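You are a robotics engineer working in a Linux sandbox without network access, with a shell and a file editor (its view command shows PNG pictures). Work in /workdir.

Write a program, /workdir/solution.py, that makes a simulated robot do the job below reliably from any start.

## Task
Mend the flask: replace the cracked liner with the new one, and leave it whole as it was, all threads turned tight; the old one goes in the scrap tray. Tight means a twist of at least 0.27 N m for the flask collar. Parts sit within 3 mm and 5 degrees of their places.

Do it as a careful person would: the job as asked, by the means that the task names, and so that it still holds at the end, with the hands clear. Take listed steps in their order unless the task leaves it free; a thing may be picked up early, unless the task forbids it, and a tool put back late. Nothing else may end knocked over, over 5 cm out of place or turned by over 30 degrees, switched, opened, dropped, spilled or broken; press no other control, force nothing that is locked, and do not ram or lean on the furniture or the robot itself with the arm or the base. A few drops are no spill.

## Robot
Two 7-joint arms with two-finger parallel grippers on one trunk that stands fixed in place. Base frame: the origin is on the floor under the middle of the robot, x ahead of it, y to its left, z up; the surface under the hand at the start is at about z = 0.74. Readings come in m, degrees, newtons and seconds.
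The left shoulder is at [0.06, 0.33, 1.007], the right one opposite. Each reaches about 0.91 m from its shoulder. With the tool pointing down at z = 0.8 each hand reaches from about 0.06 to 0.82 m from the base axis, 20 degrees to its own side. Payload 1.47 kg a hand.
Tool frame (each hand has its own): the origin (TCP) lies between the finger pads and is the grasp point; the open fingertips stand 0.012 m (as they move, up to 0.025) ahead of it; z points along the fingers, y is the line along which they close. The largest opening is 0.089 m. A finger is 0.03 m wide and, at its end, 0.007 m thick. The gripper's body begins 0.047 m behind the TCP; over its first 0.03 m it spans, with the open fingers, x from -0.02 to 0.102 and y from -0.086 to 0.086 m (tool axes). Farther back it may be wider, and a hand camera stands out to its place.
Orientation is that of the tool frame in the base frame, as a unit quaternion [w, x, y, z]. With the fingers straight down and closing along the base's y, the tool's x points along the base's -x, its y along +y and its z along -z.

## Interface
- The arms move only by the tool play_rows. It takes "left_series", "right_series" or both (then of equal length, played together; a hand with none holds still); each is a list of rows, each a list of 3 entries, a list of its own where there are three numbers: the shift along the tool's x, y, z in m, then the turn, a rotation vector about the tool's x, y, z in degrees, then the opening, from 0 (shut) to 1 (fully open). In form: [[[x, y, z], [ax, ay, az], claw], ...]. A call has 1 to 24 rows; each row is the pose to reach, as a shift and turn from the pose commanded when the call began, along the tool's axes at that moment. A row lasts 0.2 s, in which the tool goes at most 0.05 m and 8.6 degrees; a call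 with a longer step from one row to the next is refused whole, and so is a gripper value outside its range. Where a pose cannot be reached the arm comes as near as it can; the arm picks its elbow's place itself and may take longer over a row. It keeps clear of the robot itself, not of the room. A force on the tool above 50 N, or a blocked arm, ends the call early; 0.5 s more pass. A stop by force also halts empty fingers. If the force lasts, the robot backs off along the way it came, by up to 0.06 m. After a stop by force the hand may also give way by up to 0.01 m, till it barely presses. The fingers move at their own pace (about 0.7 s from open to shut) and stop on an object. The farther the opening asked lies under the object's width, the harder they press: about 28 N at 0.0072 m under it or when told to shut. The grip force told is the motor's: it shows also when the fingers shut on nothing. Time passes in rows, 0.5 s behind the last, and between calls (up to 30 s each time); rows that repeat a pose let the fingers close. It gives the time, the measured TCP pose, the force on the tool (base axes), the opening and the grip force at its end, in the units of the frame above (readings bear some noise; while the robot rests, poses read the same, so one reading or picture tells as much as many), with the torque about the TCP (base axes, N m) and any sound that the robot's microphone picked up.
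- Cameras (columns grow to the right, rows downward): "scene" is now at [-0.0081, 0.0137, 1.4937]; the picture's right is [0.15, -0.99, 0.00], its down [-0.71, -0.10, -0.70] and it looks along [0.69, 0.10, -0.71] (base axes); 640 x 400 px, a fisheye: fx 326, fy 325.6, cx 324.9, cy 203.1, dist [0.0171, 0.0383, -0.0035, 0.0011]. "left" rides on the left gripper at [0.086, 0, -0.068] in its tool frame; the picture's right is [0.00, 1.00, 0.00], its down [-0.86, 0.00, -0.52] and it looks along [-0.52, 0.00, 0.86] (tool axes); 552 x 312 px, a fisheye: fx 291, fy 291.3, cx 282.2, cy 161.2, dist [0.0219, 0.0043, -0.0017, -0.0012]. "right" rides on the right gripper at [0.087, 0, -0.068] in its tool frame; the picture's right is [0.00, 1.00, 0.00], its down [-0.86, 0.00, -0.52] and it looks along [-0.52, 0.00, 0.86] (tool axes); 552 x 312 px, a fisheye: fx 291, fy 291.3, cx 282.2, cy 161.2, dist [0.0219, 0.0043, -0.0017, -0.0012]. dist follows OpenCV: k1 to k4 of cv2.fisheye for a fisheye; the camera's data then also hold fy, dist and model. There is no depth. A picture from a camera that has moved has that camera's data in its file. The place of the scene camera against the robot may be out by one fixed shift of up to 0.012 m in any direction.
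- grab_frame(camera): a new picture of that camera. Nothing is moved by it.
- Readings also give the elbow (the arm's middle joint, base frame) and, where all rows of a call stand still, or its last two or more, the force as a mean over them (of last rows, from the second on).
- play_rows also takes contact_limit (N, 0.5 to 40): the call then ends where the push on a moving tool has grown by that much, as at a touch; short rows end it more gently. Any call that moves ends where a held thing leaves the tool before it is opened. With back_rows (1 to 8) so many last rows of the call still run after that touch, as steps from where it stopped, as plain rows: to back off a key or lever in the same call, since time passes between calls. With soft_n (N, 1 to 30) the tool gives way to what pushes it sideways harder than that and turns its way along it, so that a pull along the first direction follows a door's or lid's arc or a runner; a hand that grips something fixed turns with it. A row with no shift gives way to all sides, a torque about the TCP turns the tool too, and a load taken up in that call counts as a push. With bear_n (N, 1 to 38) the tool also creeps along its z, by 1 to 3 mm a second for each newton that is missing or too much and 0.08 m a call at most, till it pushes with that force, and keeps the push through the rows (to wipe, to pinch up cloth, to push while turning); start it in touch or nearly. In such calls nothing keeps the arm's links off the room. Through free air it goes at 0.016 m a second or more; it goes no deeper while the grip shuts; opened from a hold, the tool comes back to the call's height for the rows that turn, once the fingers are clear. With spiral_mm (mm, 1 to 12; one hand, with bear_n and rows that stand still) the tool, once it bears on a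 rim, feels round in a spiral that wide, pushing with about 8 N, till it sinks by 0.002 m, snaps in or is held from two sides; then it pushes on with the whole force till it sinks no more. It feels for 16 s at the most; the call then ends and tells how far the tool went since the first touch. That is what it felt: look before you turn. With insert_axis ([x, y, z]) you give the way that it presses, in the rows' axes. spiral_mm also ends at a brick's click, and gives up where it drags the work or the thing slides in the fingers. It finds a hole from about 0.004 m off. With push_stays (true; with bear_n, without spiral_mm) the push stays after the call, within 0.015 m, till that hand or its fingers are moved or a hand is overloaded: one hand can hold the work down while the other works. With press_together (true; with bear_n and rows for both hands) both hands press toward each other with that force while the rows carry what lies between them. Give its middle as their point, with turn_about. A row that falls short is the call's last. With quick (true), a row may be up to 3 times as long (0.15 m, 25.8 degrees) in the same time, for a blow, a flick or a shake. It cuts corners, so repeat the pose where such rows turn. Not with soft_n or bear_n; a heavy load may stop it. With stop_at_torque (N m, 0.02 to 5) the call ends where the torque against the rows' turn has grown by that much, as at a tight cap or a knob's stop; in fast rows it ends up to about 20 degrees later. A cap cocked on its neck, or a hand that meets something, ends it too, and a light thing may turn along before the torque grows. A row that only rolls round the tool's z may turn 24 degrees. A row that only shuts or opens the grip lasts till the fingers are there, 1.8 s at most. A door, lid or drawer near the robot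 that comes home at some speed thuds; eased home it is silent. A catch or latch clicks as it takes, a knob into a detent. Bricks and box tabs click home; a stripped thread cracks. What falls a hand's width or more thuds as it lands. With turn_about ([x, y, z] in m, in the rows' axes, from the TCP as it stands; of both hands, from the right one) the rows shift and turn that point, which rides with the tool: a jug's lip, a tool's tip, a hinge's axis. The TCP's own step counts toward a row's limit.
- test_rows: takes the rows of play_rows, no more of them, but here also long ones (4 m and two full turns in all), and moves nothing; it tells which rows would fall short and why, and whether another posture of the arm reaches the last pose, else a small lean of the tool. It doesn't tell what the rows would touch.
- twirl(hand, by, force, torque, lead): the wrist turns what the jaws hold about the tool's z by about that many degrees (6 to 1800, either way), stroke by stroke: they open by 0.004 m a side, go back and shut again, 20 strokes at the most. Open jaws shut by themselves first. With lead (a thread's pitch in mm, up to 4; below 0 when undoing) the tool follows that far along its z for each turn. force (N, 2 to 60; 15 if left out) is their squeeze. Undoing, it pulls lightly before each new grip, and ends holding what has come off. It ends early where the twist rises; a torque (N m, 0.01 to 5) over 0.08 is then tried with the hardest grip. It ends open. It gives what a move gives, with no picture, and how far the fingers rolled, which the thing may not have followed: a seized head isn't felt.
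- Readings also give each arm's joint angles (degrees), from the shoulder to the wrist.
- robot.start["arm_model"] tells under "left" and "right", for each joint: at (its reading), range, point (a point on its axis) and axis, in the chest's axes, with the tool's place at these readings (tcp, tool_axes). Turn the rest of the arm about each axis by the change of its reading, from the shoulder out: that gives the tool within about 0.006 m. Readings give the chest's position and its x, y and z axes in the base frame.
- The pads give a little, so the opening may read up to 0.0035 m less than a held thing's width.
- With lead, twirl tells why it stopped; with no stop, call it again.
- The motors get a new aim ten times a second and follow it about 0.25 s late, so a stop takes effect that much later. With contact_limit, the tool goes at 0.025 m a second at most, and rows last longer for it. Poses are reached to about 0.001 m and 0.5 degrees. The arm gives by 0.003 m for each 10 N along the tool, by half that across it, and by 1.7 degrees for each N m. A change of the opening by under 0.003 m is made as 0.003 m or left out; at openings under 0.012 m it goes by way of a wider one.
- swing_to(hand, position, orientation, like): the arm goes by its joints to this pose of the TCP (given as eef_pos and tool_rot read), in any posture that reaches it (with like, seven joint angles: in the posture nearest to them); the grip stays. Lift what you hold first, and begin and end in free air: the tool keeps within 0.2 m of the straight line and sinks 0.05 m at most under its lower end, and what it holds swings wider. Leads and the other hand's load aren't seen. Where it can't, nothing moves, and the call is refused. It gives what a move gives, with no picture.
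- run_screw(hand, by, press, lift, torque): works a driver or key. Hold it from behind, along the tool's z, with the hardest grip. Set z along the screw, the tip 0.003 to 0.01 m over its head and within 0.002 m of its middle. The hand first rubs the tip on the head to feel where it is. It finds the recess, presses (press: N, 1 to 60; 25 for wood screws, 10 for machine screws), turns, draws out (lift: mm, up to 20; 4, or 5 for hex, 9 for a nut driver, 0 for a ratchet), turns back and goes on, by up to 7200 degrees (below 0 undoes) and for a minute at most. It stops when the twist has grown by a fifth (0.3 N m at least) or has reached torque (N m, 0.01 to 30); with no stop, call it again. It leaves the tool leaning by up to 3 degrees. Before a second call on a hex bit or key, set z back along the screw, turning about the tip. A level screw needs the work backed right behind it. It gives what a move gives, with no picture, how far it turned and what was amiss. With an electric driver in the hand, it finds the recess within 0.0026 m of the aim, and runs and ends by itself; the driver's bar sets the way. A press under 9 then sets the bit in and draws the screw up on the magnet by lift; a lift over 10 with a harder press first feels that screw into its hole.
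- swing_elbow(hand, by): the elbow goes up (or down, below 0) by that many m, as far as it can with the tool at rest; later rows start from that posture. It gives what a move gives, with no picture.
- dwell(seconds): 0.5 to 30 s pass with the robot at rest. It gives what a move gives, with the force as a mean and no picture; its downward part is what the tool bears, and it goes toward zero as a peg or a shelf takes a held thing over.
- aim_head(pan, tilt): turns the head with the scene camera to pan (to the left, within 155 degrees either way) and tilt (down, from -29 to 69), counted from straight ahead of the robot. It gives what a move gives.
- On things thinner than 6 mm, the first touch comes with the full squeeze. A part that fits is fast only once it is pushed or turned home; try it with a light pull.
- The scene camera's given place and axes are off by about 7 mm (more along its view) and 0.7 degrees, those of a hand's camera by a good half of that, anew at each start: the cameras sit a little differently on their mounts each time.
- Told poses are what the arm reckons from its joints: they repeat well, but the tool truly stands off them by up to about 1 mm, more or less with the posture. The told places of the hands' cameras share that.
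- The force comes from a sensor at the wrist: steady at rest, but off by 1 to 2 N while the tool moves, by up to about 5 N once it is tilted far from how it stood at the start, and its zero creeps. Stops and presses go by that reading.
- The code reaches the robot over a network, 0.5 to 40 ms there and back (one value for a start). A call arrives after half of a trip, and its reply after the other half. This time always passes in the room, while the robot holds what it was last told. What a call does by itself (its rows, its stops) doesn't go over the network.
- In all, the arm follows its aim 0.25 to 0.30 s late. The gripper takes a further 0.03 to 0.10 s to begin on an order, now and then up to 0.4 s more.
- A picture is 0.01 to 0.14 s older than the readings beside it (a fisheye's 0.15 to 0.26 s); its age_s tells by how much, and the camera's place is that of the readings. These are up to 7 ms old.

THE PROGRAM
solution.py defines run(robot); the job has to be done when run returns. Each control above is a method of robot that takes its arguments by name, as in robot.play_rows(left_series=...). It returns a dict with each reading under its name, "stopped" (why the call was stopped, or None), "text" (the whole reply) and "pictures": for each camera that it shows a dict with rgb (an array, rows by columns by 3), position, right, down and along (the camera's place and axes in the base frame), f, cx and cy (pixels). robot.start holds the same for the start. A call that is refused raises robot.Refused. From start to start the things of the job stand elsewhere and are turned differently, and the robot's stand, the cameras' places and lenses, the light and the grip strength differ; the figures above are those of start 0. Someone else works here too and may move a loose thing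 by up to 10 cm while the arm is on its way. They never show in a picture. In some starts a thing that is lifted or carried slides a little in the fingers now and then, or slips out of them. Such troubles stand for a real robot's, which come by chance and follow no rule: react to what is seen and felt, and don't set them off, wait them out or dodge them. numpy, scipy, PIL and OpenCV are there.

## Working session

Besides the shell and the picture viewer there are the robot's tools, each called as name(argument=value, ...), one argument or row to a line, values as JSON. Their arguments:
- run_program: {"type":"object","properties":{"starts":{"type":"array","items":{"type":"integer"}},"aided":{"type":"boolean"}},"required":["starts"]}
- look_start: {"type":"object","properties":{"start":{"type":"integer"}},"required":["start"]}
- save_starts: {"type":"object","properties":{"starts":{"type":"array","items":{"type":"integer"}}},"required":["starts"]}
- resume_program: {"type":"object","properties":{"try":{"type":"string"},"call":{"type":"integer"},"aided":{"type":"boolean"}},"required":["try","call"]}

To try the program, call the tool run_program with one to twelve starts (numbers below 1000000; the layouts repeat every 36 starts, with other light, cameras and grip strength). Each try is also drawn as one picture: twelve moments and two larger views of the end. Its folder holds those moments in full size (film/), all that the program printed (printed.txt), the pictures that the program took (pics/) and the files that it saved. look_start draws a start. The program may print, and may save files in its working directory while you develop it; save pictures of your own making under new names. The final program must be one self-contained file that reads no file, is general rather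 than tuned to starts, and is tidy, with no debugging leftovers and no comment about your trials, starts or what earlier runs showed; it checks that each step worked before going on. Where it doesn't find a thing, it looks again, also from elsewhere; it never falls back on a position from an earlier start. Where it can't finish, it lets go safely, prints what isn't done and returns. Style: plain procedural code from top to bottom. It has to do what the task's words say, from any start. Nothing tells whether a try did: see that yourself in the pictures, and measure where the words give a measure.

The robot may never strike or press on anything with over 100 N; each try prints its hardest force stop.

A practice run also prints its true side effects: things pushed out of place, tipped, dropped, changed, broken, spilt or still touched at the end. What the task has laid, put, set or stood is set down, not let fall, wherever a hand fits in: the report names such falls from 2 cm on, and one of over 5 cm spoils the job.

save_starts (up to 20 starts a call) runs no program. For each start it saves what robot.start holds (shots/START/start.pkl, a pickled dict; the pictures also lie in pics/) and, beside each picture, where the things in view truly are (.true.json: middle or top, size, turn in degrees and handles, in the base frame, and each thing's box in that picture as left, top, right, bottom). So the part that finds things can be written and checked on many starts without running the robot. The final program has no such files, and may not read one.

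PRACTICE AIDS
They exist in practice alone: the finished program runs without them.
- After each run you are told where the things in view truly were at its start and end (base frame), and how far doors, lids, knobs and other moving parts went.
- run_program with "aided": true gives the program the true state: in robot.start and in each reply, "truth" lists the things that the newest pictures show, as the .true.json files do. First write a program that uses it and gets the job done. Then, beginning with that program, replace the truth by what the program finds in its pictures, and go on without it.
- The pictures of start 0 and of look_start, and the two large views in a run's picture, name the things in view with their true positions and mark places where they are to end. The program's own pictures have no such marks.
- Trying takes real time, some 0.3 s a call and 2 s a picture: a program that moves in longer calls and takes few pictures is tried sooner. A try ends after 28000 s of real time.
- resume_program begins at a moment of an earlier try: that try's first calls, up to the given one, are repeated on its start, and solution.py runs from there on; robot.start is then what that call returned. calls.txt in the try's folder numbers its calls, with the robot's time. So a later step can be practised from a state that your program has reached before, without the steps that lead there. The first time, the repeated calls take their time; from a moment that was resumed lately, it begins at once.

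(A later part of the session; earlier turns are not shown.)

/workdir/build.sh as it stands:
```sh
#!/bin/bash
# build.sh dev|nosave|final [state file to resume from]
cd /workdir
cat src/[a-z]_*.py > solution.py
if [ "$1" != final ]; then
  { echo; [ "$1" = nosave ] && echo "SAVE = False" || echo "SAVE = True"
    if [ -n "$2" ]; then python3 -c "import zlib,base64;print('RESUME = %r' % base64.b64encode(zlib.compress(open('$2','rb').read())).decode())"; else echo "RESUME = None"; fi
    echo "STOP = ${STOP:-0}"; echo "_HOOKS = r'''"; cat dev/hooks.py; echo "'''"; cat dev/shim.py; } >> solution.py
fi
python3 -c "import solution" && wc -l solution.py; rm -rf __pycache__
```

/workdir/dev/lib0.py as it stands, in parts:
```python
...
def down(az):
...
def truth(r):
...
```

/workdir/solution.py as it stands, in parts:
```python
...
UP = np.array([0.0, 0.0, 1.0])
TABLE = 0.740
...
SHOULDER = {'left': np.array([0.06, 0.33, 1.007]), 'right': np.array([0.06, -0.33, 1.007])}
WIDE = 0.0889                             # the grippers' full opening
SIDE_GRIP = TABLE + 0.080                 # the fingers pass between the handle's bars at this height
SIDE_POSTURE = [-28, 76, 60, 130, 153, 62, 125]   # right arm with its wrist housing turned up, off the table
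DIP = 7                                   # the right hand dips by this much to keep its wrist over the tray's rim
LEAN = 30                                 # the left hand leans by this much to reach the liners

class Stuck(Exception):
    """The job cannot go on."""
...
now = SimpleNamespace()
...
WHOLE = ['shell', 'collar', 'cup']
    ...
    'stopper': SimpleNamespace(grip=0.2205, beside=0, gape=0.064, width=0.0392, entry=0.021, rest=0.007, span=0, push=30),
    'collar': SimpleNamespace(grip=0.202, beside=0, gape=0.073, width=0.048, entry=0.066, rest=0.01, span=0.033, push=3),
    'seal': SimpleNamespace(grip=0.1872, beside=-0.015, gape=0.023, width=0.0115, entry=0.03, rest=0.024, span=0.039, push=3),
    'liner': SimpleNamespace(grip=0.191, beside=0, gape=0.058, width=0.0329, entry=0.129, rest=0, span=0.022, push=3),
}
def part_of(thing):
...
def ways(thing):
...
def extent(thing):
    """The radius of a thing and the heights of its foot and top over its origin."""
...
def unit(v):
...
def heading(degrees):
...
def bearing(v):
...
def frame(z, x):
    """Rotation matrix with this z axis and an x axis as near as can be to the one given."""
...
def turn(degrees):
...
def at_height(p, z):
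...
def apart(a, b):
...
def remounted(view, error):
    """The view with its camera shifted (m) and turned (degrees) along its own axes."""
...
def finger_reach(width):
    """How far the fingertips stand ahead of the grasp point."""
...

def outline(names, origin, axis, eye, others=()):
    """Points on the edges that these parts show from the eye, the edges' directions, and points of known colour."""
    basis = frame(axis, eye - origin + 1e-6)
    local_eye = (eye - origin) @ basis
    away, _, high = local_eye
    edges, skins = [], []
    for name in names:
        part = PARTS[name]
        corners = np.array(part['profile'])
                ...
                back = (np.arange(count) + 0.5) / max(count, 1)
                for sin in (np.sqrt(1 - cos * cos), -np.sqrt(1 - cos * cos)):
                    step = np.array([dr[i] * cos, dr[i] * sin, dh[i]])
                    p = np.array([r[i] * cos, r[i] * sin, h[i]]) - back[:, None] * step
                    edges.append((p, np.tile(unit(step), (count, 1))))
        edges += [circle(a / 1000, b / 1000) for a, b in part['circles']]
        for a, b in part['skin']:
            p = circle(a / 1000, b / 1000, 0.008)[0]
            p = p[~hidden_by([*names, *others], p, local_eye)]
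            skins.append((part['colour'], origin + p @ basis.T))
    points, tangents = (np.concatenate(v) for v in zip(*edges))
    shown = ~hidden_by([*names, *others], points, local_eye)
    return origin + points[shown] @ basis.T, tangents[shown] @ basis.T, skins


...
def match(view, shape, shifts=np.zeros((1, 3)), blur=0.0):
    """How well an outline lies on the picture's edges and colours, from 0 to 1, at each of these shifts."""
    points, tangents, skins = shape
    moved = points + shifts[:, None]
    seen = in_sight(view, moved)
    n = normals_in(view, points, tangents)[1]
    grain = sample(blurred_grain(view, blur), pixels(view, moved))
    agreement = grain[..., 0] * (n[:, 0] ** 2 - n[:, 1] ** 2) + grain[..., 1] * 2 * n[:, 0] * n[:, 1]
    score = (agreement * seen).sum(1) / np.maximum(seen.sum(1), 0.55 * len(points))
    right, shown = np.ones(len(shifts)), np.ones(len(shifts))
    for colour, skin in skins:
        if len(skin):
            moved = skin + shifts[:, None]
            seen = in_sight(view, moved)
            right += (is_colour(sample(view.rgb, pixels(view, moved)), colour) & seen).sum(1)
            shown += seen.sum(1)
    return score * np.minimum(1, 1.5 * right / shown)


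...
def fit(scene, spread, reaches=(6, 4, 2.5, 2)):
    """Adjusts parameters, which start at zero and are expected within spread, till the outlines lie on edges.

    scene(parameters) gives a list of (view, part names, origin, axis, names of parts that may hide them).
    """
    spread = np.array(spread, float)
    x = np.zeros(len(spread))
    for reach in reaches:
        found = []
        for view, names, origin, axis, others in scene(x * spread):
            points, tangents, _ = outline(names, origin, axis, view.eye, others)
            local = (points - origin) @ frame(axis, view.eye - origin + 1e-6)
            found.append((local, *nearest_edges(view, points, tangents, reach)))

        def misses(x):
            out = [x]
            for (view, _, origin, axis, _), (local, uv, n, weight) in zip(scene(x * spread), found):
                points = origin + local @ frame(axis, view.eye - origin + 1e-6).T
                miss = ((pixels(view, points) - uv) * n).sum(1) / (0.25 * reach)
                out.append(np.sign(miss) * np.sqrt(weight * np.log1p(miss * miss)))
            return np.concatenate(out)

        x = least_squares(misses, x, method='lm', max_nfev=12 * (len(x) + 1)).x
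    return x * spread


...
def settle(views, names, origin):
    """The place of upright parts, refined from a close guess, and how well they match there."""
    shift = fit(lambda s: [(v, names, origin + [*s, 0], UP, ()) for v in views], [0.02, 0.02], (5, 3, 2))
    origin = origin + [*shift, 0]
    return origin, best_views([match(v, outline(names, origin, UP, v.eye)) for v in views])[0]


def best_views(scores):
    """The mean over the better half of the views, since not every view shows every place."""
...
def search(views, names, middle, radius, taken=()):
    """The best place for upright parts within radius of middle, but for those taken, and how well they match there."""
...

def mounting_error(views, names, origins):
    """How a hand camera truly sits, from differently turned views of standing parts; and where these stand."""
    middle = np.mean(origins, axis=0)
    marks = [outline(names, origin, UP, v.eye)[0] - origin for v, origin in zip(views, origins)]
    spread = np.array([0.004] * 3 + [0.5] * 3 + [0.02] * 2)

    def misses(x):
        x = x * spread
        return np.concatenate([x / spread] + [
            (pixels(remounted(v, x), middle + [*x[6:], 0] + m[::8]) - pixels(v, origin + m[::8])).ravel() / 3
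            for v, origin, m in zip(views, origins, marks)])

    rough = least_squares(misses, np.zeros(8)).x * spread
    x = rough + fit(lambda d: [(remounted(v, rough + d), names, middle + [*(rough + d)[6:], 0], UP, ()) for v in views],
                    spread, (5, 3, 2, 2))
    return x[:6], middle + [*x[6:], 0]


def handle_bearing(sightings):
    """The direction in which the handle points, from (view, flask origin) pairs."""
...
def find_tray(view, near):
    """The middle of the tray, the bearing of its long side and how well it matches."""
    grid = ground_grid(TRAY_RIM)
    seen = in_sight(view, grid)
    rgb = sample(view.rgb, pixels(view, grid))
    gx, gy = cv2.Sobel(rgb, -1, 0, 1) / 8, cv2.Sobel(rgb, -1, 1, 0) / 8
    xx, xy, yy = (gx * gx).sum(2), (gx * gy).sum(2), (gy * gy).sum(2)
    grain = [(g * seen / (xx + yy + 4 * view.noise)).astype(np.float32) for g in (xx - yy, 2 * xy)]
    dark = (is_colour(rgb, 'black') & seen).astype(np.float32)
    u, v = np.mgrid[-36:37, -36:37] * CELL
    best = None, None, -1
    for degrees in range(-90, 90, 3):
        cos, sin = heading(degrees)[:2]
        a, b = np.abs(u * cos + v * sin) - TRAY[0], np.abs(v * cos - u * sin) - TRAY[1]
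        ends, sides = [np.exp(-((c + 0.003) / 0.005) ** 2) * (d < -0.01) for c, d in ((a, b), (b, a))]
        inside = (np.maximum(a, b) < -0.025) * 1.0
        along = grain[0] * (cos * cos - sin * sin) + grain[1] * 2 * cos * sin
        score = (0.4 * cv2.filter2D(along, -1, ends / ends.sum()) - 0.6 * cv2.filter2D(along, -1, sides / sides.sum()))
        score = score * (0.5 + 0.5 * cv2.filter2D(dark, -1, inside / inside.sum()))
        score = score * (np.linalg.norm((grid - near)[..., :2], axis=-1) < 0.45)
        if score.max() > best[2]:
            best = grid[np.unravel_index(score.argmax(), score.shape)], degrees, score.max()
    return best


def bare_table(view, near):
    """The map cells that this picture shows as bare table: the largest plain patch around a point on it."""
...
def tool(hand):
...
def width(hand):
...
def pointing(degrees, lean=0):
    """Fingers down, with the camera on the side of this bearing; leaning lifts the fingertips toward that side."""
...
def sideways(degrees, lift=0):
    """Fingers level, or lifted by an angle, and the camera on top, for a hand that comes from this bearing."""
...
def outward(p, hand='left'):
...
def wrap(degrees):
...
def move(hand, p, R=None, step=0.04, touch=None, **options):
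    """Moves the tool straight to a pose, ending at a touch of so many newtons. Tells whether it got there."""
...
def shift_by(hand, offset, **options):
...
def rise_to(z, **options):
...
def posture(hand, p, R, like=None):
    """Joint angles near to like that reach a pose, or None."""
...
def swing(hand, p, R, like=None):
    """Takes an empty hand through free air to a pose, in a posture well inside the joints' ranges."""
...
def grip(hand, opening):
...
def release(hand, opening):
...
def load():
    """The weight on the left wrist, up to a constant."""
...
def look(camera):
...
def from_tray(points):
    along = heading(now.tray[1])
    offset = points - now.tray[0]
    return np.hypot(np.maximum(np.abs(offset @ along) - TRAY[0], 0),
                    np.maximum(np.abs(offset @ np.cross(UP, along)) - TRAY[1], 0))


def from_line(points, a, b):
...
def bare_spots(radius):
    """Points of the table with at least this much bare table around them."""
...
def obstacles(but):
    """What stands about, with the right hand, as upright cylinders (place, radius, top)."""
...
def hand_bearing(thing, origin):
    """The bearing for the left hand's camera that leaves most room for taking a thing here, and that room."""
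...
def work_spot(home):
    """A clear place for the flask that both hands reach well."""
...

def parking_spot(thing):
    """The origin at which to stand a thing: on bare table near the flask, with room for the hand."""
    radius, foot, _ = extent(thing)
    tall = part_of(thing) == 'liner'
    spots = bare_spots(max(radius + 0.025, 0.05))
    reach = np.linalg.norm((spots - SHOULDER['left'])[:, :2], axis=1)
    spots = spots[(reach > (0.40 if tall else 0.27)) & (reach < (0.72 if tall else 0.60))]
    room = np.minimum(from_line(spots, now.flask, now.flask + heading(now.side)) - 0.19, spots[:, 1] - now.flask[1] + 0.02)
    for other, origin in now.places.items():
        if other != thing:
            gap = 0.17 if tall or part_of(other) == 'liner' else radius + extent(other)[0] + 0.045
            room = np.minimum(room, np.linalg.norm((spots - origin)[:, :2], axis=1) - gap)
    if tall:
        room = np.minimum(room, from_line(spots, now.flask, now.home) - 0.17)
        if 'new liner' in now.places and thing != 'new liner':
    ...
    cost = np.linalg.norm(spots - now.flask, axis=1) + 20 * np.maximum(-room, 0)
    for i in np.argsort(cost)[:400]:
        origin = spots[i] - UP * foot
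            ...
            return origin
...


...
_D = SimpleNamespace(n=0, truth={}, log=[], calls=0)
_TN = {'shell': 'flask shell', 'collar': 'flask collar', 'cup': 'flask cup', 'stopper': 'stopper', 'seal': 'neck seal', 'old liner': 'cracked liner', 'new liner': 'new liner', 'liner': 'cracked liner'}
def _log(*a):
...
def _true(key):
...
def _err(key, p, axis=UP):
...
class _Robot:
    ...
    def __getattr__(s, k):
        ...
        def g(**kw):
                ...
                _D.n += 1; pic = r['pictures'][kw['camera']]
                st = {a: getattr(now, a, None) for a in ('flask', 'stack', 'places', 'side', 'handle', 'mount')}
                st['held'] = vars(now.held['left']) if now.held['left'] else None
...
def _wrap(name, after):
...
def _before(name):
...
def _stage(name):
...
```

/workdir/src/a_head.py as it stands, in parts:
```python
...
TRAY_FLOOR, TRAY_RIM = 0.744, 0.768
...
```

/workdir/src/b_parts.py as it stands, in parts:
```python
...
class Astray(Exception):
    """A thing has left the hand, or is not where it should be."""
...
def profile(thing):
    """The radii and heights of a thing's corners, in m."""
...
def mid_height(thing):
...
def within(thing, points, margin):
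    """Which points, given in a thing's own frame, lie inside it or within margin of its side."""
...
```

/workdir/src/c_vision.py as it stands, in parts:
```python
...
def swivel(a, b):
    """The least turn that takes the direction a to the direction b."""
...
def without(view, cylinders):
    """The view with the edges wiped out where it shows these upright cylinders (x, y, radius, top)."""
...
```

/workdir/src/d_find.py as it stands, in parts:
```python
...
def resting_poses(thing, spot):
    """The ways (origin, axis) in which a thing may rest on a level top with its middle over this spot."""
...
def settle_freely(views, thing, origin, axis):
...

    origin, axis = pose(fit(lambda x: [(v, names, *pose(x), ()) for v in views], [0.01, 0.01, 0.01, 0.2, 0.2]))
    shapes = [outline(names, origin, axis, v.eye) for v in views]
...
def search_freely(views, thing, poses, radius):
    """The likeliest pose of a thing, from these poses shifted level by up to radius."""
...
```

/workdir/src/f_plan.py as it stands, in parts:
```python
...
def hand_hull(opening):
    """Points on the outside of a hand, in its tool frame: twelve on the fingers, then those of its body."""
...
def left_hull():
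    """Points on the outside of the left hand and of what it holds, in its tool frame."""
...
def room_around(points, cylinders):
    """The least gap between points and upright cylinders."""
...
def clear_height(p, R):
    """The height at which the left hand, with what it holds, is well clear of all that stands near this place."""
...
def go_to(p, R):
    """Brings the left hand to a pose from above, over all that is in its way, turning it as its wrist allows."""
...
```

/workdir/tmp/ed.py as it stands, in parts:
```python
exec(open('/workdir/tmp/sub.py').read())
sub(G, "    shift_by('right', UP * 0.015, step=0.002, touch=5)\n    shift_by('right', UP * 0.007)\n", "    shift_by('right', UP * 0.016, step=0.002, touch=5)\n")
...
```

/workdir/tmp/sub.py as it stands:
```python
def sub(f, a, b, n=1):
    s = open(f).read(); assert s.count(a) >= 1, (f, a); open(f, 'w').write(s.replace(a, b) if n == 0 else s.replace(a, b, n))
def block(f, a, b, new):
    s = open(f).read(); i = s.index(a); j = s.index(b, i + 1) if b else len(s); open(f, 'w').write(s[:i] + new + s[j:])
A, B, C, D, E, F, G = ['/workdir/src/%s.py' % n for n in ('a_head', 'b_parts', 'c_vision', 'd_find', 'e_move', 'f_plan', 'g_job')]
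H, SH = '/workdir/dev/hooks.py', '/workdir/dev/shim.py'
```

```bash
cd /workdir && grep -h " tray (" runs/04[25]*/log.txt | sed -e 's/.*tray//' | awk -F'float64' '{print $NF}' | tr -d '()' | sort | tr '\n' ' ' | cut -c1-600; echo; git --version >/dev/null 2>&1; rm src/g_job.py
cat > src/g_right.py <<'E'


# ---------------------------------------------------------------- the survey

def fold_away(hand):
    if hand == 'left':
        return swing('left', np.array([0.22, 0.68, 1.15]), pointing(335), [-65, -20, 0, 110, 0, 90, -90])
    return swing('right', np.array([0.30, -0.55, 1.15]), pointing(137), [-40, -20, 0, 110, 0, 90, -170])


def look_down(x, y):
    """A picture straight down on this point from well above everything."""
    rise_to(1.08)
    p, R = np.array([x - 0.04, y, 1.13]), pointing(0, 31)
    if not swing('left', p, R):
        move('left', p, R)
    return look('left')


def look_over_table():
    """A picture from the head, with both arms out of its way."""
    rise_to(1.08)
    fold_away('left')
    fold_away('right')
    now.reading = now.robot.aim_head(pan=12, tilt=52)
    return look('scene')


def spot_tray(scene, near):
    """Finds the tray in the head's picture, or else in one from the left hand."""
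    now.tray = find_tray(scene, near)
    if now.tray.score < 0.2:
        now.tray = find_tray(look_down(0.48, -0.05), near)
    if now.tray.score < 0.2:
        raise Stuck('the scrap tray was not found')


def survey():
    """Finds the flask and its handle, the tray, the bare table and the likeliest place of the new liner."""
    scene = look_over_table()
    views = [look_down(x, y) for x, y in LOOKOUTS[:4]]
    for chosen in ([scene], views):
        now.flask, score = search(chosen, WHOLE, np.array([0.6, 0.05, TABLE]), 0.45)
        if score > 0.5:
            break
    else:
        raise Stuck('the flask was not found')
    now.handle = handle_bearing([(v, search([v], WHOLE, now.flask, 0.03)[0]) for v in (scene, views[2], views[3])])
    now.places['new liner'] = search(views, ['liner'], np.array([0.64, 0.38, TABLE + 0.001]), 0.28, [now.flask])[0]
    now.bare = bare_table(views[0], np.array([0.42, 0.52, TABLE])) | bare_table(views[3], np.array([0.4, 0.16, TABLE]))
    spot_tray(scene, now.flask)
    park_left()


def park_left():
    rise_to(1.08)
    go_to(np.array([0.40, 0.52, 1.13]), pointing(0, 31))


# ---------------------------------------------------------------- the right hand and the shell

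def right_to(z, back, lift=0, **options):
    """Moves the right hand to a height, so far short of the flask's axis."""
    R = sideways(now.side, lift)
    return move('right', at_height(now.flask, z) - back * R[:, 2], R, **options)


def spot_flask():
    """A picture from the right hand and the flask's place in it; no place if it is not about where it should be."""
    view = look('right')
    origin, score = search([view], [name for name in WHOLE if name in now.stack], now.flask, 0.1)
    return view, origin if score > 0.25 and apart(origin, now.flask) < 0.04 else None


def reach_for_shell():
    """Brings the open right hand down beside the flask, clear of its handle, and learns on the way how its camera
    sits. Tells whether the flask stood where it had been seen."""
    natural = outward(now.flask, 'right') + 180
    now.side = min((natural + d for d in range(-90, 91) if abs(wrap(natural + d - now.handle)) >= 90),
                   key=lambda side: abs(side - natural))
    if not swing('right', at_height(now.flask + 0.11 * heading(now.side), 1.07), sideways(now.side, 22), SIDE_POSTURE):
        raise Stuck('the right hand does not reach the flask')
    now.mount['right'], sightings = np.zeros(6), []
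    for veer, z, roll in ((0, 0.92, 10), (22, 0.91, -45), (0, 0.88, 0)):
        side = now.side + veer
        move('right', at_height(now.flask + 0.105 * heading(side), z), sideways(side) @ turn([0, 0, roll]))
        sightings.append(spot_flask())
        if sightings[-1][1] is None:
            return False
    now.mount['right'], now.flask, score = mounting_error(sightings)
    front = at_height(now.flask + 0.075 * heading(now.side), SIDE_GRIP)
    move('right', front + UP * 0.02, sideways(now.side, -DIP))
    return score > 0.25 and move('right', front, touch=5, step=0.004) and face_shell()


def face_shell():
    """Looks at the flask from just before it and lines the open right hand up with it. Tells whether it is there."""
    origin = spot_flask()[1]
    if origin is None:
        return False
    now.flask = origin
    return move('right', at_height(now.flask + 0.065 * heading(now.side), SIDE_GRIP))


def hold_shell(dip):
    """Closes the right hand on the shell, which stands between or just before its fingers."""
    release('right', WIDE)
    for _ in range(3):
        at = at_height(now.flask + (0.002 + 0.0006 * dip) * heading(now.side), SIDE_GRIP)
        if move('right', at, sideways(now.side, -dip), touch=3, step=0.004):
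            grip('right', 0)
            if abs(width('right') - 0.0794) < 0.003:
                now.held['right'] = SimpleNamespace(thing='flask', width=width('right'))
                return
            grip('right', WIDE)
        move('right', at_height(now.flask + 0.075 * heading(now.side), SIDE_GRIP), sideways(now.side, -DIP), step=0.01)
        if not face_shell():
            break
    raise Stuck('the right hand did not get hold of the shell')


def carry_flask(to, side):
    """Carries the flask just above the table and sets it down, with the right hand on this side of it."""
    hand = at_height(to + 0.006 * heading(side), SIDE_GRIP)
    for _ in range(4):
        hold_shell(DIP)
        lift = UP * (0.045 if from_tray(np.linspace(now.flask, to, 20)).min() < 0.06 else 0.018)
        try:
            shift_by('right', lift, step=0.01)
            if not move('right', hand + lift, sideways(side, -DIP), step=0.02):
                raise Stuck('the flask could not be carried')
            if move('right', hand - UP * 0.012, step=0.002, touch=3):
                raise Stuck('the flask found no table under it')
        except Astray:
            move('right', at_height(now.aim['right'][0], SIDE_GRIP), step=0.002, touch=5)
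        finally:
            p, R = tool('right')
            turned = wrap(bearing(-R[:, 2]) - now.side)
            now.side, now.handle = now.side + turned, now.handle + turned
            now.flask = at_height(p - 0.006 * heading(now.side), TABLE)
        release('right', WIDE)
        if apart(now.flask, to) < 0.01 and abs(wrap(now.side - side)) < 5:
            return
    raise Stuck('the flask keeps slipping')


def withdraw_right():
    """Opens the right hand and takes it back from the flask and up."""
    release('right', WIDE)
    if apart(now.aim['right'][0], now.flask) < 0.07:
        move('right', at_height(now.flask + 0.075 * heading(now.side), now.aim['right'][0][2] + 0.003), step=0.01)
    back = now.flask + 0.11 * heading(now.side)
    move('right', at_height(back, max(now.aim['right'][0][2], 0.90)), step=0.02)
    move('right', at_height(back, 1.07), sideways(now.side, 22))
    fold_away('right')


def set_up_flask():
    for _ in range(3):
        if reach_for_shell():
            break
        withdraw_right()
        survey()
    else:
        raise Stuck('the right hand did not get to the flask')
    now.home, now.home_side = now.flask, now.side
    spot = work_spot()
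    carry_flask(spot, outward(spot, 'right') + 180)
    hold_shell(0)


def calibrate_left():
    """Learns how the left camera sits, and the flask's exact place, by circling over the flask."""
    for _ in range(2):
        now.mount['left'], sightings = np.zeros(6), []
        for roll, z in ((150, 1.02), (60, 1.02), (-30, 1.02), (-120, 1.02), (-120, 1.10), (60, 1.10)):
            go_to(at_height(now.flask, z), pointing(outward(now.flask) + roll))
            view = look('left')
            sightings.append((view, search([view], WHOLE, now.flask, 0.02)[0]))
        now.mount['left'], origin, score = mounting_error(sightings)
        if score > 0.45 and apart(origin, now.flask) < 0.012:
            now.flask = origin
            return
    raise Stuck('the left camera does not show the flask where it stands')


def put_flask_back():
    park_left()
    carry_flask(now.home, now.home_side)
    withdraw_right()
    scene = look_over_table()
    if search([scene], WHOLE, now.flask, 0.03)[1] < 0.5:
        if search([look_down(*now.flask[:2] - [0.15, 0])], WHOLE, now.flask, 0.03)[1] < 0.4:
            raise Stuck('the flask does not stand whole in its place')
E
cat > src/h_left.py <<'E'


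# ---------------------------------------------------------------- the left hand and the loose parts

def hand_pose(thing, origin):
    """The left hand's orientation for taking or standing a thing here."""
    if part_of(thing) == 'liner':
        return pointing(outward(origin), LEAN)
    return pointing(now.side if apart(origin, now.flask) < 0.02 else hand_bearing(thing, origin)[0])


def note_held(thing, origin, axis):
    """Notes a thing's pose in the left hand, whose fingers have centred it or, of the seal, its wall."""
    p, R = tool('left')
    beside = 0.0214 - width('left') / 2 if ways(thing).beside else 0
    middle = (origin + axis * mid_height(thing) - p) @ R * [1, 0, 1] + [0, beside, 0]
    axis = unit(axis @ R * [1, 0, 1])
    now.held['left'] = SimpleNamespace(thing=thing, width=width('left'), origin=middle - axis * mid_height(thing),
                                       axis=axis)
    now.places.pop(thing, None)
    now.stack = [t for t in now.stack if t != thing]


def held_origin():
    p, R = tool('left')
    return p + R @ now.held['left'].origin


def take(thing, origin, axis, at, R, size):
    """Lowers the left hand to a point where a thing is so wide, grips it and lifts it clear."""
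    way = ways(thing)
    gape = way.gape + size - way.width
    above = at + 0.05 * (axis if axis[2] > 0.8 else UP)
    grip('left', gape)
    go_to(above, R)
    move('left', at, touch=3, step=0.004)
    if np.linalg.norm(now.aim['left'][0] - at) < 0.004:
        grip('left', 0)
    if abs(width('left') - size) > 0.0045 or now.opening['left']:
        grip('left', gape)
        move('left', above, step=0.01)
        raise Astray('the %s could not be gripped' % thing)
    note_held(thing, origin, axis)
    on_flask = apart(at, now.flask) < 0.025
    if on_flask and thing == 'collar':
        unscrew()
    shift_by('left', UP * 0.012, step=0.002)
    shift_by('left', UP * (way.entry if on_flask else 0.01), step=0.008)


def take_standing(thing, origin):
    way, R = ways(thing), hand_pose(thing, origin)
    take(thing, origin, UP, origin + UP * way.grip + way.beside * R[:, 1], R, way.width)


def unscrew():
    for _ in range(3):
        now.reading = now.robot.twirl(hand='left', by=-1500, force=25, lead=-3)
        now.aim['left'] = tool('left')
        if 'come off' in now.reading['text']:
            return
    release('left', ways('collar').gape)
    raise Stuck('the collar did not come off')


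def set_down(spot, R):
    """Lowers what the left hand holds onto a spot, by touch, and lets go. Gives where its middle then is."""
    held = now.held['left']
    middle = R @ (held.origin + held.axis * mid_height(held.thing))
    p = at_height(spot - middle, spot[2] - (left_hull() @ R.T)[:, 2].min())
    go_to(p + UP * 0.03, R)
    for _ in range(2):
        if move('left', p - UP * 0.012, step=0.002, touch=2):
            raise Stuck('the %s found nothing to stand on' % held.thing)
        if now.aim['left'][0][2] < p[2] + 0.005:
            break
    if now.aim['left'][0][2] > p[2] + 0.02:
        raise Stuck('something is in the way of the %s' % held.thing)
    release('left', ways(held.thing).gape + held.width - ways(held.thing).width)
    return p + middle


def stand(spot):
    """Stands what the left hand holds on a spot and looks whether it stays there."""
    held = now.held['left']
    origin = spot - UP * extent(held.thing)[1]
    R = hand_pose(held.thing, origin)
    set_down(spot, swivel(R @ held.axis, UP) @ R)
    now.places[held.thing] = origin
    if held.thing == 'seal':
        # The ring may cling to the finger inside it. Pushed down and toward its middle, the finger comes free.
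        shift_by('left', 0.003 * R[:, 1] - UP * 0.007, step=0.001, touch=20)
    move('left', at_height(now.aim['left'][0], origin[2] + ways(held.thing).grip + 0.06), step=0.012)
    if not see_standing(held.thing, 0.01) > ways(held.thing).sure:
        raise Astray('the %s did not stay standing' % held.thing)


def see_standing(thing, radius):
    """Looks for a thing that should stand within radius of its noted place, notes the new one and gives the match."""
    others = [origin for t, origin in now.places.items() if t != thing] + [now.flask] * (radius > 0.05)
    now.places[thing], score = search([look('left')], [part_of(thing)], now.places[thing], radius,
                                      [p for p in others if apart(p, now.places[thing]) > 0.07])
    return score


def locate(thing):
    """Finds a standing thing from well above it and again from close by, till both looks agree."""
    way = ways(thing)
    grip('left', max(way.gape, 0.06))
    for _ in range(3):
        R = hand_pose(thing, now.places[thing])
        go_to(now.places[thing] + UP * (way.grip + 0.06) - 0.1 * R[:, 2], R)
        if see_standing(thing, 0.13) < 0.35:
            break
        origin = now.places[thing]
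        if not is_handy(thing, origin):
            break
        go_to(origin + UP * (way.grip + 0.06), hand_pose(thing, origin))
        if see_standing(thing, 0.01) > way.sure and apart(now.places[thing], origin) < 0.012:
            return
    raise Astray('the %s does not stand where it should' % thing)


def is_handy(thing, origin):
    """Whether the left hand has the room and the reach to take a thing that stands here."""
    R = hand_pose(thing, origin)
    at = origin + UP * ways(thing).grip + ways(thing).beside * R[:, 1]
    return (room_around(at + hand_hull(ways(thing).gape) @ R.T, obstacles(thing)) > 0.003
            and posture('left', at + UP * 0.06, R) is not None)


def fetch(thing):
    locate(thing)
    take_standing(thing, now.places[thing])


def see_top(names):
    """The origin of these topmost parts of the flask, seen by the left hand from above."""
    top = now.flask + UP * extent(names[-1])[2]
    grip('left', 0.07)
    go_to(top + UP * 0.055, pointing(now.side))
    return look_at_top(names)


def look_at_top(names):
    view = look('left')
    view.floor = TABLE + extent(names[-1])[2] - 0.02
    return search([view], names, now.flask, 0.005)[0]


def see_held():
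    """Measures how the part sits in the left hand. A slide, and more so a tilt, has to show clearly to be believed."""
    held = now.held['left']
    names, height = [part_of(held.thing)], ways(held.thing).grip - 0.015
    view = look('left')
    p, R = view.tool
    level = frame(held.axis, np.array([1.0, 0, 0]))

    def pose(x):
        axis = turn([0, x[3], 0]) @ held.axis
        return p + R @ (held.origin + level @ x[:3] + height * (held.axis - axis)), R @ axis

    def scored(start, spread, doubt):
        x = start + fit(lambda d: [(view, names, *pose(start + d))], spread, (5, 3, 2))
        return match(view, outline(names, *pose(x), view.eye))[0] - doubt, x

    shifts = np.mgrid[-8:9, :1, -15:6].reshape(3, -1).T * 0.0012
    guesses = [scored(np.zeros(4), [0.003, 0.001, 1e-5, 0.01], 0)]
    for tilt in (0, -16, -8, 8, 16):
        shape = outline(names, *pose(np.array([0, 0, 0, tilt])), view.eye)
        start = np.array([*shifts[match(view, shape, shifts @ (R @ level).T, 1.5).argmax()], tilt])
        guesses.append(scored(start, [0.004, 0.001, 0.004, 3 if tilt else 0.01], 0.22 if tilt else 0.07))
    origin, axis = pose(max(guesses, key=lambda g: g[0])[1])
    held.origin, held.axis = (origin - p) @ R, axis @ R


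def press_top(thing, origin):
    """Presses on a part's top with the fingertips. Tells whether it is then at its proper height."""
    way = ways(thing)
    top = at_height(origin, TABLE + extent(thing)[2] + finger_reach(way.span))
    rise_to(top[2] + 0.03, step=0.01)
    move('left', top + UP * 0.03, pointing(now.side))
    grip('left', way.span)
    if not move('left', top - UP * 0.005, step=0.002, touch=3):
        now.reading = now.robot.play_rows(left_series=[[[0, 0, 0], [0, 0, 0], way.span / WIDE]] * 8, bear_n=way.push)
        now.aim['left'] = tool('left')[0], now.aim['left'][1]
    proud = tool('left')[0][2] - top[2]
    rise_to(top[2] + 0.03, step=0.01)
    return abs(proud) < 0.002
E
cat > src/i_recover.py <<'E'


# ---------------------------------------------------------------- things that have gone astray

def close_looks(point):
    """Three pictures of a point from close above it, all round."""
    short = max(apart(point, SHOULDER['left']) - 0.66, 0)
    p = point + UP * (0.12 + short / 2) - short * heading(outward(point))
    views = []
    for roll in (-120, 0, 120):
        R = frame(point - p, heading(outward(point) + roll))
        go_to(at_height(p, max(p[2], clear_height(p, R))), R)
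        views.append(look('left'))
    return views


def seek(thing, near):
    """Looks for a thing on the flask and from ever farther round near. Gives its pose."""
    grip('left', WIDE)
    if apart(near, now.flask) < 0.06:
        views = close_looks(now.flask + UP * extent(thing)[2])
        for view in views:
            view.floor = TABLE + extent('shell')[2] + 0.002
        found = search_freely(views, thing, [(now.flask + UP * z, UP) for z in np.arange(0, 0.03, 0.004)], 0.005)
        if found.score > 0.5:
            return found
    known = list(obstacles())
    for x, y in [near[:2]] + sorted(LOOKOUTS, key=lambda spot: apart(spot, near)):
        view = look_down(x, y)
        for _ in range(2):
            rough = search_freely([without(view, known)], thing, resting_poses(thing, [x, y, TRAY_FLOOR]), 0.25)
            if rough.score < 0.35:
                break
            views = [without(v, obstacles()) for v in close_looks(at_height(rough.middle, TABLE + extent(thing)[0]))]
            found = search_freely(views, thing, resting_poses(thing, at_height(rough.middle, TRAY_FLOOR)), 0.02)
            if found.score > 0.5:
                return found
            known.append((*rough.middle[:2], 0.03, TABLE + 0.03))
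    raise Stuck('the %s was not found' % thing)


def possible_grips(thing, found):
    """Grips (point, orientation, width) on a thing: from its top if it stands or leans a little, else by a waist."""
    way, (radii, heights), axis = ways(thing), profile(thing), found.axis
    ground = found.origin[2] + (heights * axis[2] - radii * np.hypot(axis[0], axis[1])).min()
    grips = []
    for roll in range(-140, 141, 20) if axis[2] > 0.8 else ():
        R = swivel(UP, axis) @ pointing(outward(found.middle) + roll, LEAN if part_of(thing) == 'liner' else 0)
        grips.append((found.origin + axis * way.grip + way.beside * R[:, 1], R, way.width))
    bearings = [bearing(axis)] if abs(axis[2]) < 0.97 else outward(found.middle) + np.arange(-135, 136, 45)
    for waist in way.waists if apart(found.middle, now.flask) > 0.04 else ():
        size = 2 * np.interp(waist, heights, radii)
        for R in [pointing(degrees, lean) for degrees in bearings for lean in (-25, -10, 10, 30, 50)]:
            at = found.origin + axis * waist - 0.01 * R[:, 2]
            grips.append((at_height(at, max(at[2], ground + 0.002 - (hand_hull(size) @ R.T)[:, 2].min())), R, size))
    return grips


def lean_to_stand(axis):
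    """The lean of the hand at which a thing stands upright whose axis in the tool frame is this one."""
    return np.degrees(np.arctan2(axis[0], -axis[2]))


def best_grip(thing, found):
    """Of the grips with room and within reach, the one that brings a thing nearest to upright; or None."""
    rated = []
    for at, R, size in possible_grips(thing, found):
        hull = at + hand_hull(min(ways(thing).gape + size - ways(thing).width, WIDE)) @ R.T
        body = (hull[12:] - found.origin) @ frame(found.axis, np.array([0.9, 0.3, 0.2]))
        room = room_around(hull, obstacles()) if apart(found.middle, now.flask) > 0.04 else 0.02
        if room > 0.003 and not within(thing, body, 0.004).any():
            rated.append((abs(lean_to_stand(found.axis @ R)) - 1000 * min(room, 0.02), at, R, size))
    for _, at, R, size in sorted(rated, key=lambda r: r[0]):
        if posture('left', at, R) is not None:
            return at, R, size
    return None


def set_right(thing, found, at, R, size):
    """Takes a thing and sets it down on a clear spot: upright, or lying if the hand cannot lean that far."""
    grip('left', WIDE)
    rise_to(1.03)
    swing('left', at_height(at, max(at[2] + 0.1, 1.03)), R, posture('left', at, R))
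    take(thing, found.origin, found.axis, at, R, size)
    needed, most = lean_to_stand(now.held['left'].axis), 65 if part_of(thing) == 'liner' else 55
    lean = min(needed if needed < most + 30 else needed - 90 + ways(thing).lies[0], most)
    if abs(needed) < LEAN + 5:
        spot = parking_spot(thing)
        stand(spot)
        return spot
    spot = parking_spot(thing, lean)
    R = pointing(outward(spot), lean)
    set_down(spot, R)
    shift_by('left', -0.05 * R[:, 2], step=0.01)
    return spot


def push_over(found):
    """Tips over the seal where it stands on its edge, away from the flask."""
    along = unit(found.axis * [1, 1, 0])
    along *= np.sign(along @ (found.middle - now.flask))
    start = found.middle + UP * (0.012 + finger_reach(0)) - 0.03 * along
    grip('left', 0)
    go_to(start + UP * 0.03, pointing(hand_bearing('seal', start - UP * ways('seal').grip)[0]))
    move('left', start, step=0.004, touch=3)
    shift_by('left', 0.035 * along, step=0.004, touch=5)


def recover(thing):
    """Finds a thing that has gone astray and stands it on the table. A seal round the neck is pressed back instead."""
    near = now.places.pop(thing, now.aim['left'][0])
    now.stack = [t for t in now.stack if t != thing]
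    rise_to(1.05, step=0.02)
    for _ in range(6):
        found = seek(thing, near)
        near, origin = found.middle, found.middle - UP * mid_height(thing)
        if apart(near, now.flask) > 0.04 and found.axis[2] > 0.985 and is_handy(thing, origin):
            now.places[thing] = origin
        elif thing == 'seal' and apart(near, now.flask) < 0.006:
            go_to(now.flask + UP * 0.25, pointing(now.side))
            now.stack += [thing] * press_top(thing, near)
        elif thing == 'seal' and found.axis[2] < 0.8:
            push_over(found)
        else:
            chosen = best_grip(thing, found)
            if chosen is None:
                raise Stuck('the hand cannot get at the %s' % thing)
            try:
                near = set_right(thing, found, *chosen)
            except Astray:
                near = now.places.pop(thing, now.aim['left'][0])
        if thing in now.places or thing in now.stack:
            return
    raise Stuck('the %s could not be stood up' % thing)
E
cat > src/j_job.py <<'E'


# ---------------------------------------------------------------- taking the flask apart

def check_spare():
    try:
        locate('new liner')
    except Astray:
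        recover('new liner')


def take_off(thing):
    """Takes the topmost part off the flask and stands it on the table."""
    for _ in range(5):
        try:
            if thing == 'seal':
                take_seal()
            else:
                take_standing(thing, see_top([part_of(thing)]))
            stand(parking_spot(thing))
        except Astray:
            recover(thing)
        if thing in now.places:
            return
    raise Stuck('the %s did not come off' % thing)


def take_seal():
    """The seal squashes in a grip once it is off the neck, so it has to leave the neck held by its wall. The right
    hand slides it up round a left finger that stands on the neck and holds the liner down."""
    way, R = ways('seal'), pointing(now.side + 90)
    grip('left', 0.06)
    go_to(now.flask + UP * (way.grip + 0.085), R)
    unloaded = load()
    release('right', WIDE)
    right_to(SIDE_GRIP, 0.075)
    right_to(TABLE + 0.173, 0.075, 15)
    grip('right', 0.065)
    if right_to(TABLE + 0.173, 0.012, 15, touch=2, step=0.004):
        grip('right', 0.0395)
    if 0.0405 < width('right') < 0.047:
        move('left', now.flask + UP * (way.grip + 0.06) + way.beside * R[:, 1])
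        at = look_at_top(['liner']) + UP * (way.grip + way.rest) + way.beside * R[:, 1]
        grip('left', way.gape)
        move('left', at + UP * 0.008, step=0.01)
        move('left', at - UP * 0.006, step=0.001, touch=2)
        shift_by('right', UP * 0.005, step=0.001)
        shift_by('right', UP * 0.016, step=0.002, touch=5)
        grip('left', 0)
    grip('right', 0.065)
    right_to(now.aim['right'][0][2], 0.075, 15)
    grip('right', WIDE)
    right_to(SIDE_GRIP, 0.075)
    hold_shell(0)
    if abs(width('left') - way.width) < 0.003:
        note_held('seal', tool('left')[0] - UP * way.grip, UP)
        shift_by('left', UP * 0.012, step=0.002)
        if load() < unloaded + 1.3:
            return
        shift_by('left', -UP * 0.012, step=0.001, touch=4)
    release('left', way.gape)
    raise Astray('the seal did not come free')


# ---------------------------------------------------------------- building it up

def put_on(thing):
    for _ in range(5):
        try:
            insert(thing)
        except Astray:
            recover(thing)
        if thing in now.stack:
            return
    raise Stuck('the %s did not go into its place' % thing)


def insert(thing):
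    """Fetches a part, lowers it into its place in the flask and makes it fast. If it won't go in, stands it aside."""
    way = ways(thing)
    target = see_top(way.guide)
    fetch(thing)
    held, R = now.held['left'], hand_pose(thing, now.flask)
    go_to(target + UP * (way.entry + 0.025) - R @ held.origin, R)
    for tries in (1, 25, 25):
        see_held()
        R = swivel(R @ held.axis, UP) @ R
        move('left', target + UP * (way.entry + 0.004) - R @ held.origin, R, step=0.005)
        if lower_in(thing, tries):
            break
        shift_by('left', UP * (way.entry + 0.025 + TABLE - held_origin()[2]), step=0.005)
    else:
        return stand(parking_spot(thing))
    release('left', way.gape)
    if thing == 'collar':
        screw_tight()
    if not press_top(thing, target):
        raise Astray('the %s does not sit in its place' % thing)
    now.stack.append(thing)


def lower_in(thing, tries):
    """Lowers the lined-up part. Where it meets a rim, it is lifted and tried again a little aside, in ever wider
    circles. Tells whether it went down to its rest."""
    way = ways(thing)
    middle, level, count = None, 1.0, 0
    for _ in range(tries):
        if middle is not None:
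            count += 1
            shift_by('left', UP * 0.002, step=0.002)
            aside = middle + 0.8 * way.play * np.sqrt(count) * heading(137.5 * count)
            if not move('left', at_height(aside, now.aim['left'][0][2]), step=0.002, touch=5):
                return False
        shift_by('left', UP * (TABLE + way.rest - 0.005 - held_origin()[2]), step=0.003 if middle is None else 0.002,
                 touch=3)
        proud = held_origin()[2] - TABLE - way.rest
        if proud < 0.002:
            return True
        if proud < level - 0.0012:
            middle, level, count = now.aim['left'][0], proud, 0
    return False


def screw_tight():
    way = ways('collar')
    move('left', at_height(now.aim['left'][0], TABLE + way.grip + way.rest), step=0.004, touch=3)
    for _ in range(4):
        now.reading = now.robot.twirl(hand='left', by=1500, force=25, lead=3, torque=0.42)
        now.aim['left'] = tool('left')
        if 'torque asked' in now.reading['text'] and stands_twist():
            return
    raise Astray('the collar did not get tight')


def stands_twist():
    """Tries the collar with a slow turn in the hardest grip. Tells whether it stands more than the twist asked for."""
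    grip('left', 0)
    rows = [[[0, 0, 0], [0, 0, 0.4 * k], 0] for k in range(1, 25)]
    now.reading = now.robot.play_rows(left_series=rows, stop_at_torque=0.36)
    tight = 'torque grew' in (now.reading['stopped'] or '')
    grip('left', ways('collar').gape)
    now.aim['left'] = tool('left')
    return tight


# ---------------------------------------------------------------- clearing up

def scrap_old_liner():
    """Stands the old liner in the tray, as near to its middle as the hand reaches."""
    for _ in range(5):
        spot_tray(look_over_table(), now.tray.middle)
        if from_tray(now.places['old liner']) < -0.03:
            return
        offsets = np.linspace(-0.07, 0.07, 15)
        spots = at_height(now.tray.middle, TRAY_FLOOR) + offsets[:, None] * heading(now.tray.bearing)
        reach = np.linalg.norm((spots - SHOULDER['left'])[:, :2], axis=1)
        before_flask = np.array([min(now.flask[0] - 0.16, 0.45), now.flask[1], 1.0])
        try:
            fetch('old liner')
            go_to(before_flask, pointing(outward(before_flask), LEAN))
            stand(spots[(np.abs(offsets) + 10 * np.maximum(reach - 0.72, 0)).argmin()])
        except Astray:
            recover('old liner')
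    raise Stuck('the old liner did not stay in the tray')


def let_go():
    """Sets down what the hands hold and takes them away."""
    try:
        if now.held['left']:
            stand(parking_spot(now.held['left'].thing))
    except (Stuck, Astray, now.robot.Refused):
        if now.held['left']:
            now.held['left'] = None
            shift_by('left', -UP * 0.3, step=0.005, touch=3)
            grip('left', width('left') + 0.02)
    rise_to(1.08, step=0.02)
    fold_away('left')
    if now.flask is not None and apart(tool('right')[0], now.flask) < 0.15:
        now.held['right'] = None
        move('right', at_height(now.aim['right'][0], SIDE_GRIP), step=0.002, touch=3)
        withdraw_right()


def run(robot):
    hands = ('left', 'right')
    now.robot, now.reading = robot, robot.start
    now.aim = {hand: tool(hand) for hand in hands}
    now.opening = {hand: WIDE for hand in hands}
    now.held = {hand: None for hand in hands}
    now.mount = {hand: np.zeros(6) for hand in hands}
    now.flask, now.places = None, {}
    now.stack = ['shell', 'old liner', 'seal', 'collar', 'stopper', 'cup']

    steps = [('find the things', survey), ('take hold of the flask', set_up_flask),
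             ('measure the flask', calibrate_left), ('look at the new liner', check_spare)]
    steps += [('take off the ' + t, take_off, t) for t in ('cup', 'stopper', 'collar', 'seal', 'old liner')]
    steps += [('fit the ' + t, put_on, t) for t in ('new liner', 'seal', 'collar', 'stopper', 'cup')]
    steps += [('put the flask back', put_flask_back), ('scrap the old liner', scrap_old_liner)]
    for i, (_, step, *arguments) in enumerate(steps):
        try:
            step(*arguments)
        except (Stuck, Astray, robot.Refused) as trouble:
            print('Stopped: %s. Not done: %s.' % (trouble, ', '.join(s[0] for s in steps[i:])))
            let_go()
            return
    print('The flask is mended and the old liner is in the scrap tray.')
E
python3 - <<'E'
import sys; sys.path.insert(0,'tmp')
from sub import *
sub(A, "LEAN = 30 ", "LEAN = 30 ")
s=open(A).read().rstrip('\n')+"\nLOOKOUTS = [(0.42, 0.52), (0.66, 0.52), (0.66, 0.25), (0.42, 0.16), (0.78, 0.35), (0.62, 0.0), (0.42, -0.1)]\n\n"
open(A,'w').write(s)
sub(B, "span=0.033, push=3", "span=0.033, push=5"); sub(B, "span=0.039, push=3", "span=0.039, push=6"); sub(B, "span=0.022, push=3", "span=0.022, push=5")
# 'others' is no longer needed
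sub(C, "def outline(names, origin, axis, eye, others=()):", "def outline(names, origin, axis, eye):")
sub(C, "[*names, *others]", "names", 0)
sub(C, "list of (view, part names, origin, axis, names of parts that may hide them).", "list of (view, part names, origin, axis).")
sub(C, "for view, names, origin, axis, others in scene", "for view, names, origin, axis in scene")
sub(C, "outline(names, origin, axis, view.eye, others)", "outline(names, origin, axis, view.eye)")
sub(C, "for (view, _, origin, axis, _), (", "for (view, _, origin, axis), (")
sub(C, "0.55 * len(points))", "0.55 * (points[:, 2] > view.floor).sum() + 1)")
sub(D, ", UP, ())", ", UP)", 0); sub(D, "*pose(x), ())", "*pose(x))")
block(D, "def mounting_error(", "    spread = np.array([0.004]", '''def mounting_error(sightings):
    """How a hand camera truly sits, from differently turned (view, flask origin) pairs; the flask's place and match."""
    views, origins = zip(*sightings)
    middle = np.mean(origins, axis=0)
    marks = [outline(WHOLE, origin, UP, v.eye)[0] - origin for v, origin in sightings]
''')
sub(D, "(remounted(v, rough + d), names,", "(remounted(v, rough + d), WHOLE,")
sub(D, "match(v, outline(names, origin, UP, v.eye)) for v in views])\n\n\ndef handle", "match(v, outline(WHOLE, origin, UP, v.eye)) for v in views])\n\n\ndef handle")
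sub(D, "best = None, None, -1", "best = SimpleNamespace(score=-1)")
sub(D, "if score.max() > best[2]:\n            best = grid[np.unravel_index(score.argmax(), score.shape)], degrees, score.max()", "if score.max() > best.score:\n            best = SimpleNamespace(middle=grid.reshape(-1, 3)[score.argmax()], bearing=degrees, score=score.max())")
sub(F, "heading(now.tray[1])", "heading(now.tray.bearing)"); sub(F, "now.tray[0]", "now.tray.middle")
block(F, "def parking_spot(", "    room = np.minimum(from_line(spots, now.flask, now.flask", '''def parking_spot(thing, lean=None):
    """A spot of bare table near the flask with room for a thing and for the hand, also if that leans by so much."""
    radius, foot, _ = extent(thing)
    tall = part_of(thing) == 'liner'
    nearest, farthest = (0.45, 0.58) if lean is not None else (0.40, 0.72) if tall else (0.27, 0.60)
    spots = bare_spots(max(radius + 0.025, 0.05))
    reach = np.linalg.norm((spots - SHOULDER['left'])[:, :2], axis=1)
    spots = spots[(reach > nearest) & (reach < farthest)]
''')
block(F, "    for i in np.argsort(cost)[:400]:", None, '''    for spot in spots[np.argsort(cost)[:600]]:
        if lean is None:
            hand_room = 0.03 if tall else hand_bearing(thing, spot - UP * foot)[1]
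        else:
            hulls = [hand_hull(WIDE) @ pointing(outward(spot), degrees).T for degrees in (lean, -25)]
            hand_room = room_around(spot + UP * 0.03 + np.concatenate(hulls), obstacles())
        if hand_room > 0.02:
            return spot
    raise Stuck('there is no room to put the %s down' % thing)
''')
E
cat > dev/hooks.py <<'E'
_wrap('look', lambda r, c: None)
_STAGES = ('survey', 'set_up_flask', 'calibrate_left', 'check_spare', 'take_off', 'put_on', 'put_flask_back', 'scrap_old_liner')
for _n in _STAGES + ('stand', 'carry_flask', 'let_go'): _before(_n)
def _key(name, p): return min(('old liner', 'new liner'), key=lambda k: 9 if _true(k) is None else apart(_true(k), p)) if name == 'liner' else name
def _h_search(r, views, names, middle, radius, *a):
    _log('   search v%d' % _D.n, names[-1], len(views), radius, np.round(r[0], 4), 'score %.2f' % r[1], _err(_key(names[-1], r[0]), r[0]), _ins.stack(0)[2].function)
_wrap('search', _h_search)
def _h_free(r, views, thing, *a):
    t = _D.truth.get(_TN[thing], {})
    _log('   free v%d' % _D.n, thing, len(views), np.round(r.middle, 4), 'elev %.0f brg %.0f score %.2f w %.0f' % (np.degrees(np.arcsin(r.axis[2])), bearing(r.axis), r.score, r.weight), 'true', t.get('centre'), t.get('tilt'))
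_wrap('search_freely', _h_free)
_wrap('mounting_error', lambda r, *a: _log('   mount', np.round(r[0][:3] * 1000, 1), np.round(r[0][3:], 2), r[1], 'score %.2f' % r[2], _err('cup', r[1])))
def _h_held():
    h = now.held['left']; o, a = h.origin.copy(), h.axis.copy(); _see_held(); p, R = tool('left'); k = ways(h.thing).grip - 0.015
    _log('   held v%d' % _D.n, h.thing, 'moved', np.round((h.origin + k * h.axis - o - k * a) * 1000, 1), 'tilt %.1f' % np.degrees(np.arccos(min(a @ h.axis, 1))), _err(h.thing, p + R @ h.origin, R @ h.axis))
_see_held, see_held = see_held, _h_held
_wrap('handle_bearing', lambda r, *a: _log('   handle', r, 'true', (_D.truth.get('flask shell', {}).get('yaw', -181) + 180)))
_wrap('find_tray', lambda r, *a: _log('   tray', r.middle, r.bearing, 'score %.2f' % r.score))
_wrap('note_held', lambda r, *a: _log('   took', a[0], width('left'), np.round(now.reading['left_joint angles']), now.reading['left_force']))
_wrap('hold_shell', lambda r, d: _log('   shell', width('right'), round(now.side), np.round(now.reading['right_joint angles'])))
_wrap('swing', lambda r, h, *a: _log('   swing', r, h, np.round(now.reading[h + '_joint angles'])) if not r else None)
_wrap('stands_twist', lambda r: _log('   twist', r))
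_wrap('load', lambda r: _log('   load', r))
_wrap('lower_in', lambda r, t, n: _log('   lower_in', r, n, np.round((held_origin() - now.flask) * 1000, 1)))
_wrap('press_top', lambda r, t, o: _log('   press_top', r))
_wrap('best_grip', lambda r, t, f: _log('   grip', r and (np.round(r[0], 3), 'brg %.0f lean %.0f need %.0f' % (bearing(r[1][:, 0]), np.degrees(np.arcsin(r[1][2, 0])), lean_to_stand(f.axis @ r[1])), r[2])))
_wrap('set_down', lambda r, *a: _log('   set_down', np.round(tool('left')[0], 4), np.round(now.reading['left_joint angles'])))
def _h_recover(thing):
    _log('!! recover', thing, _sys.exc_info()[1]); _recover(thing); _log('   recovered', thing, now.places.get(thing))
import sys as _sys
_recover, recover = recover, _h_recover
for _n in _STAGES: _stage(_n)
E
cp dev/hooks.py tmp/hooks_base.py
python3 - <<'E'
import sys; sys.path.insert(0,'/workdir/tmp')
from sub import *
sub(SH, "('flask', 'stack', 'places', 'side', 'handle', 'mount')}", "('flask', 'stack', 'places', 'side', 'handle', 'mount')}")
s=open('/workdir/tmp/sub.py').read().replace("A, B, C, D, E, F, G = ","A, B, C, D, E, F, G, L, I, J = ").replace("'g_job')","'g_right', 'h_left', 'i_recover', 'j_job')")
open('/workdir/tmp/sub.py','w').write(s)
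E
./build.sh dev; python3 -m pyflakes solution.py 2>&1 | head; awk 'length > 120 {print FILENAME": "FNR}' src/*.py
```

```text
0.4543246753972103 0.5159322469058515 0.5391733318367931 0.5750310901669643 0.5790190297655311 0.5973079825723098 0.6131177419376147 0.6147125904107409 0.6274321917999033 0.6324595724764436 0.6350334059690942 0.6691667886842196 0.6909432579175367 0.6938081548093774 0.69565374562562 0.6969771836826528 0.6979574064841245 0.7005483461452785 0.7096773684291374 0.7465210911025517 0.7538186217112355 0.7560959294269383 0.7721375972099858 0.8190830902752348 

1625 solution.py
python3.13: No module named pyflakes
src/c_vision.py: 112
```

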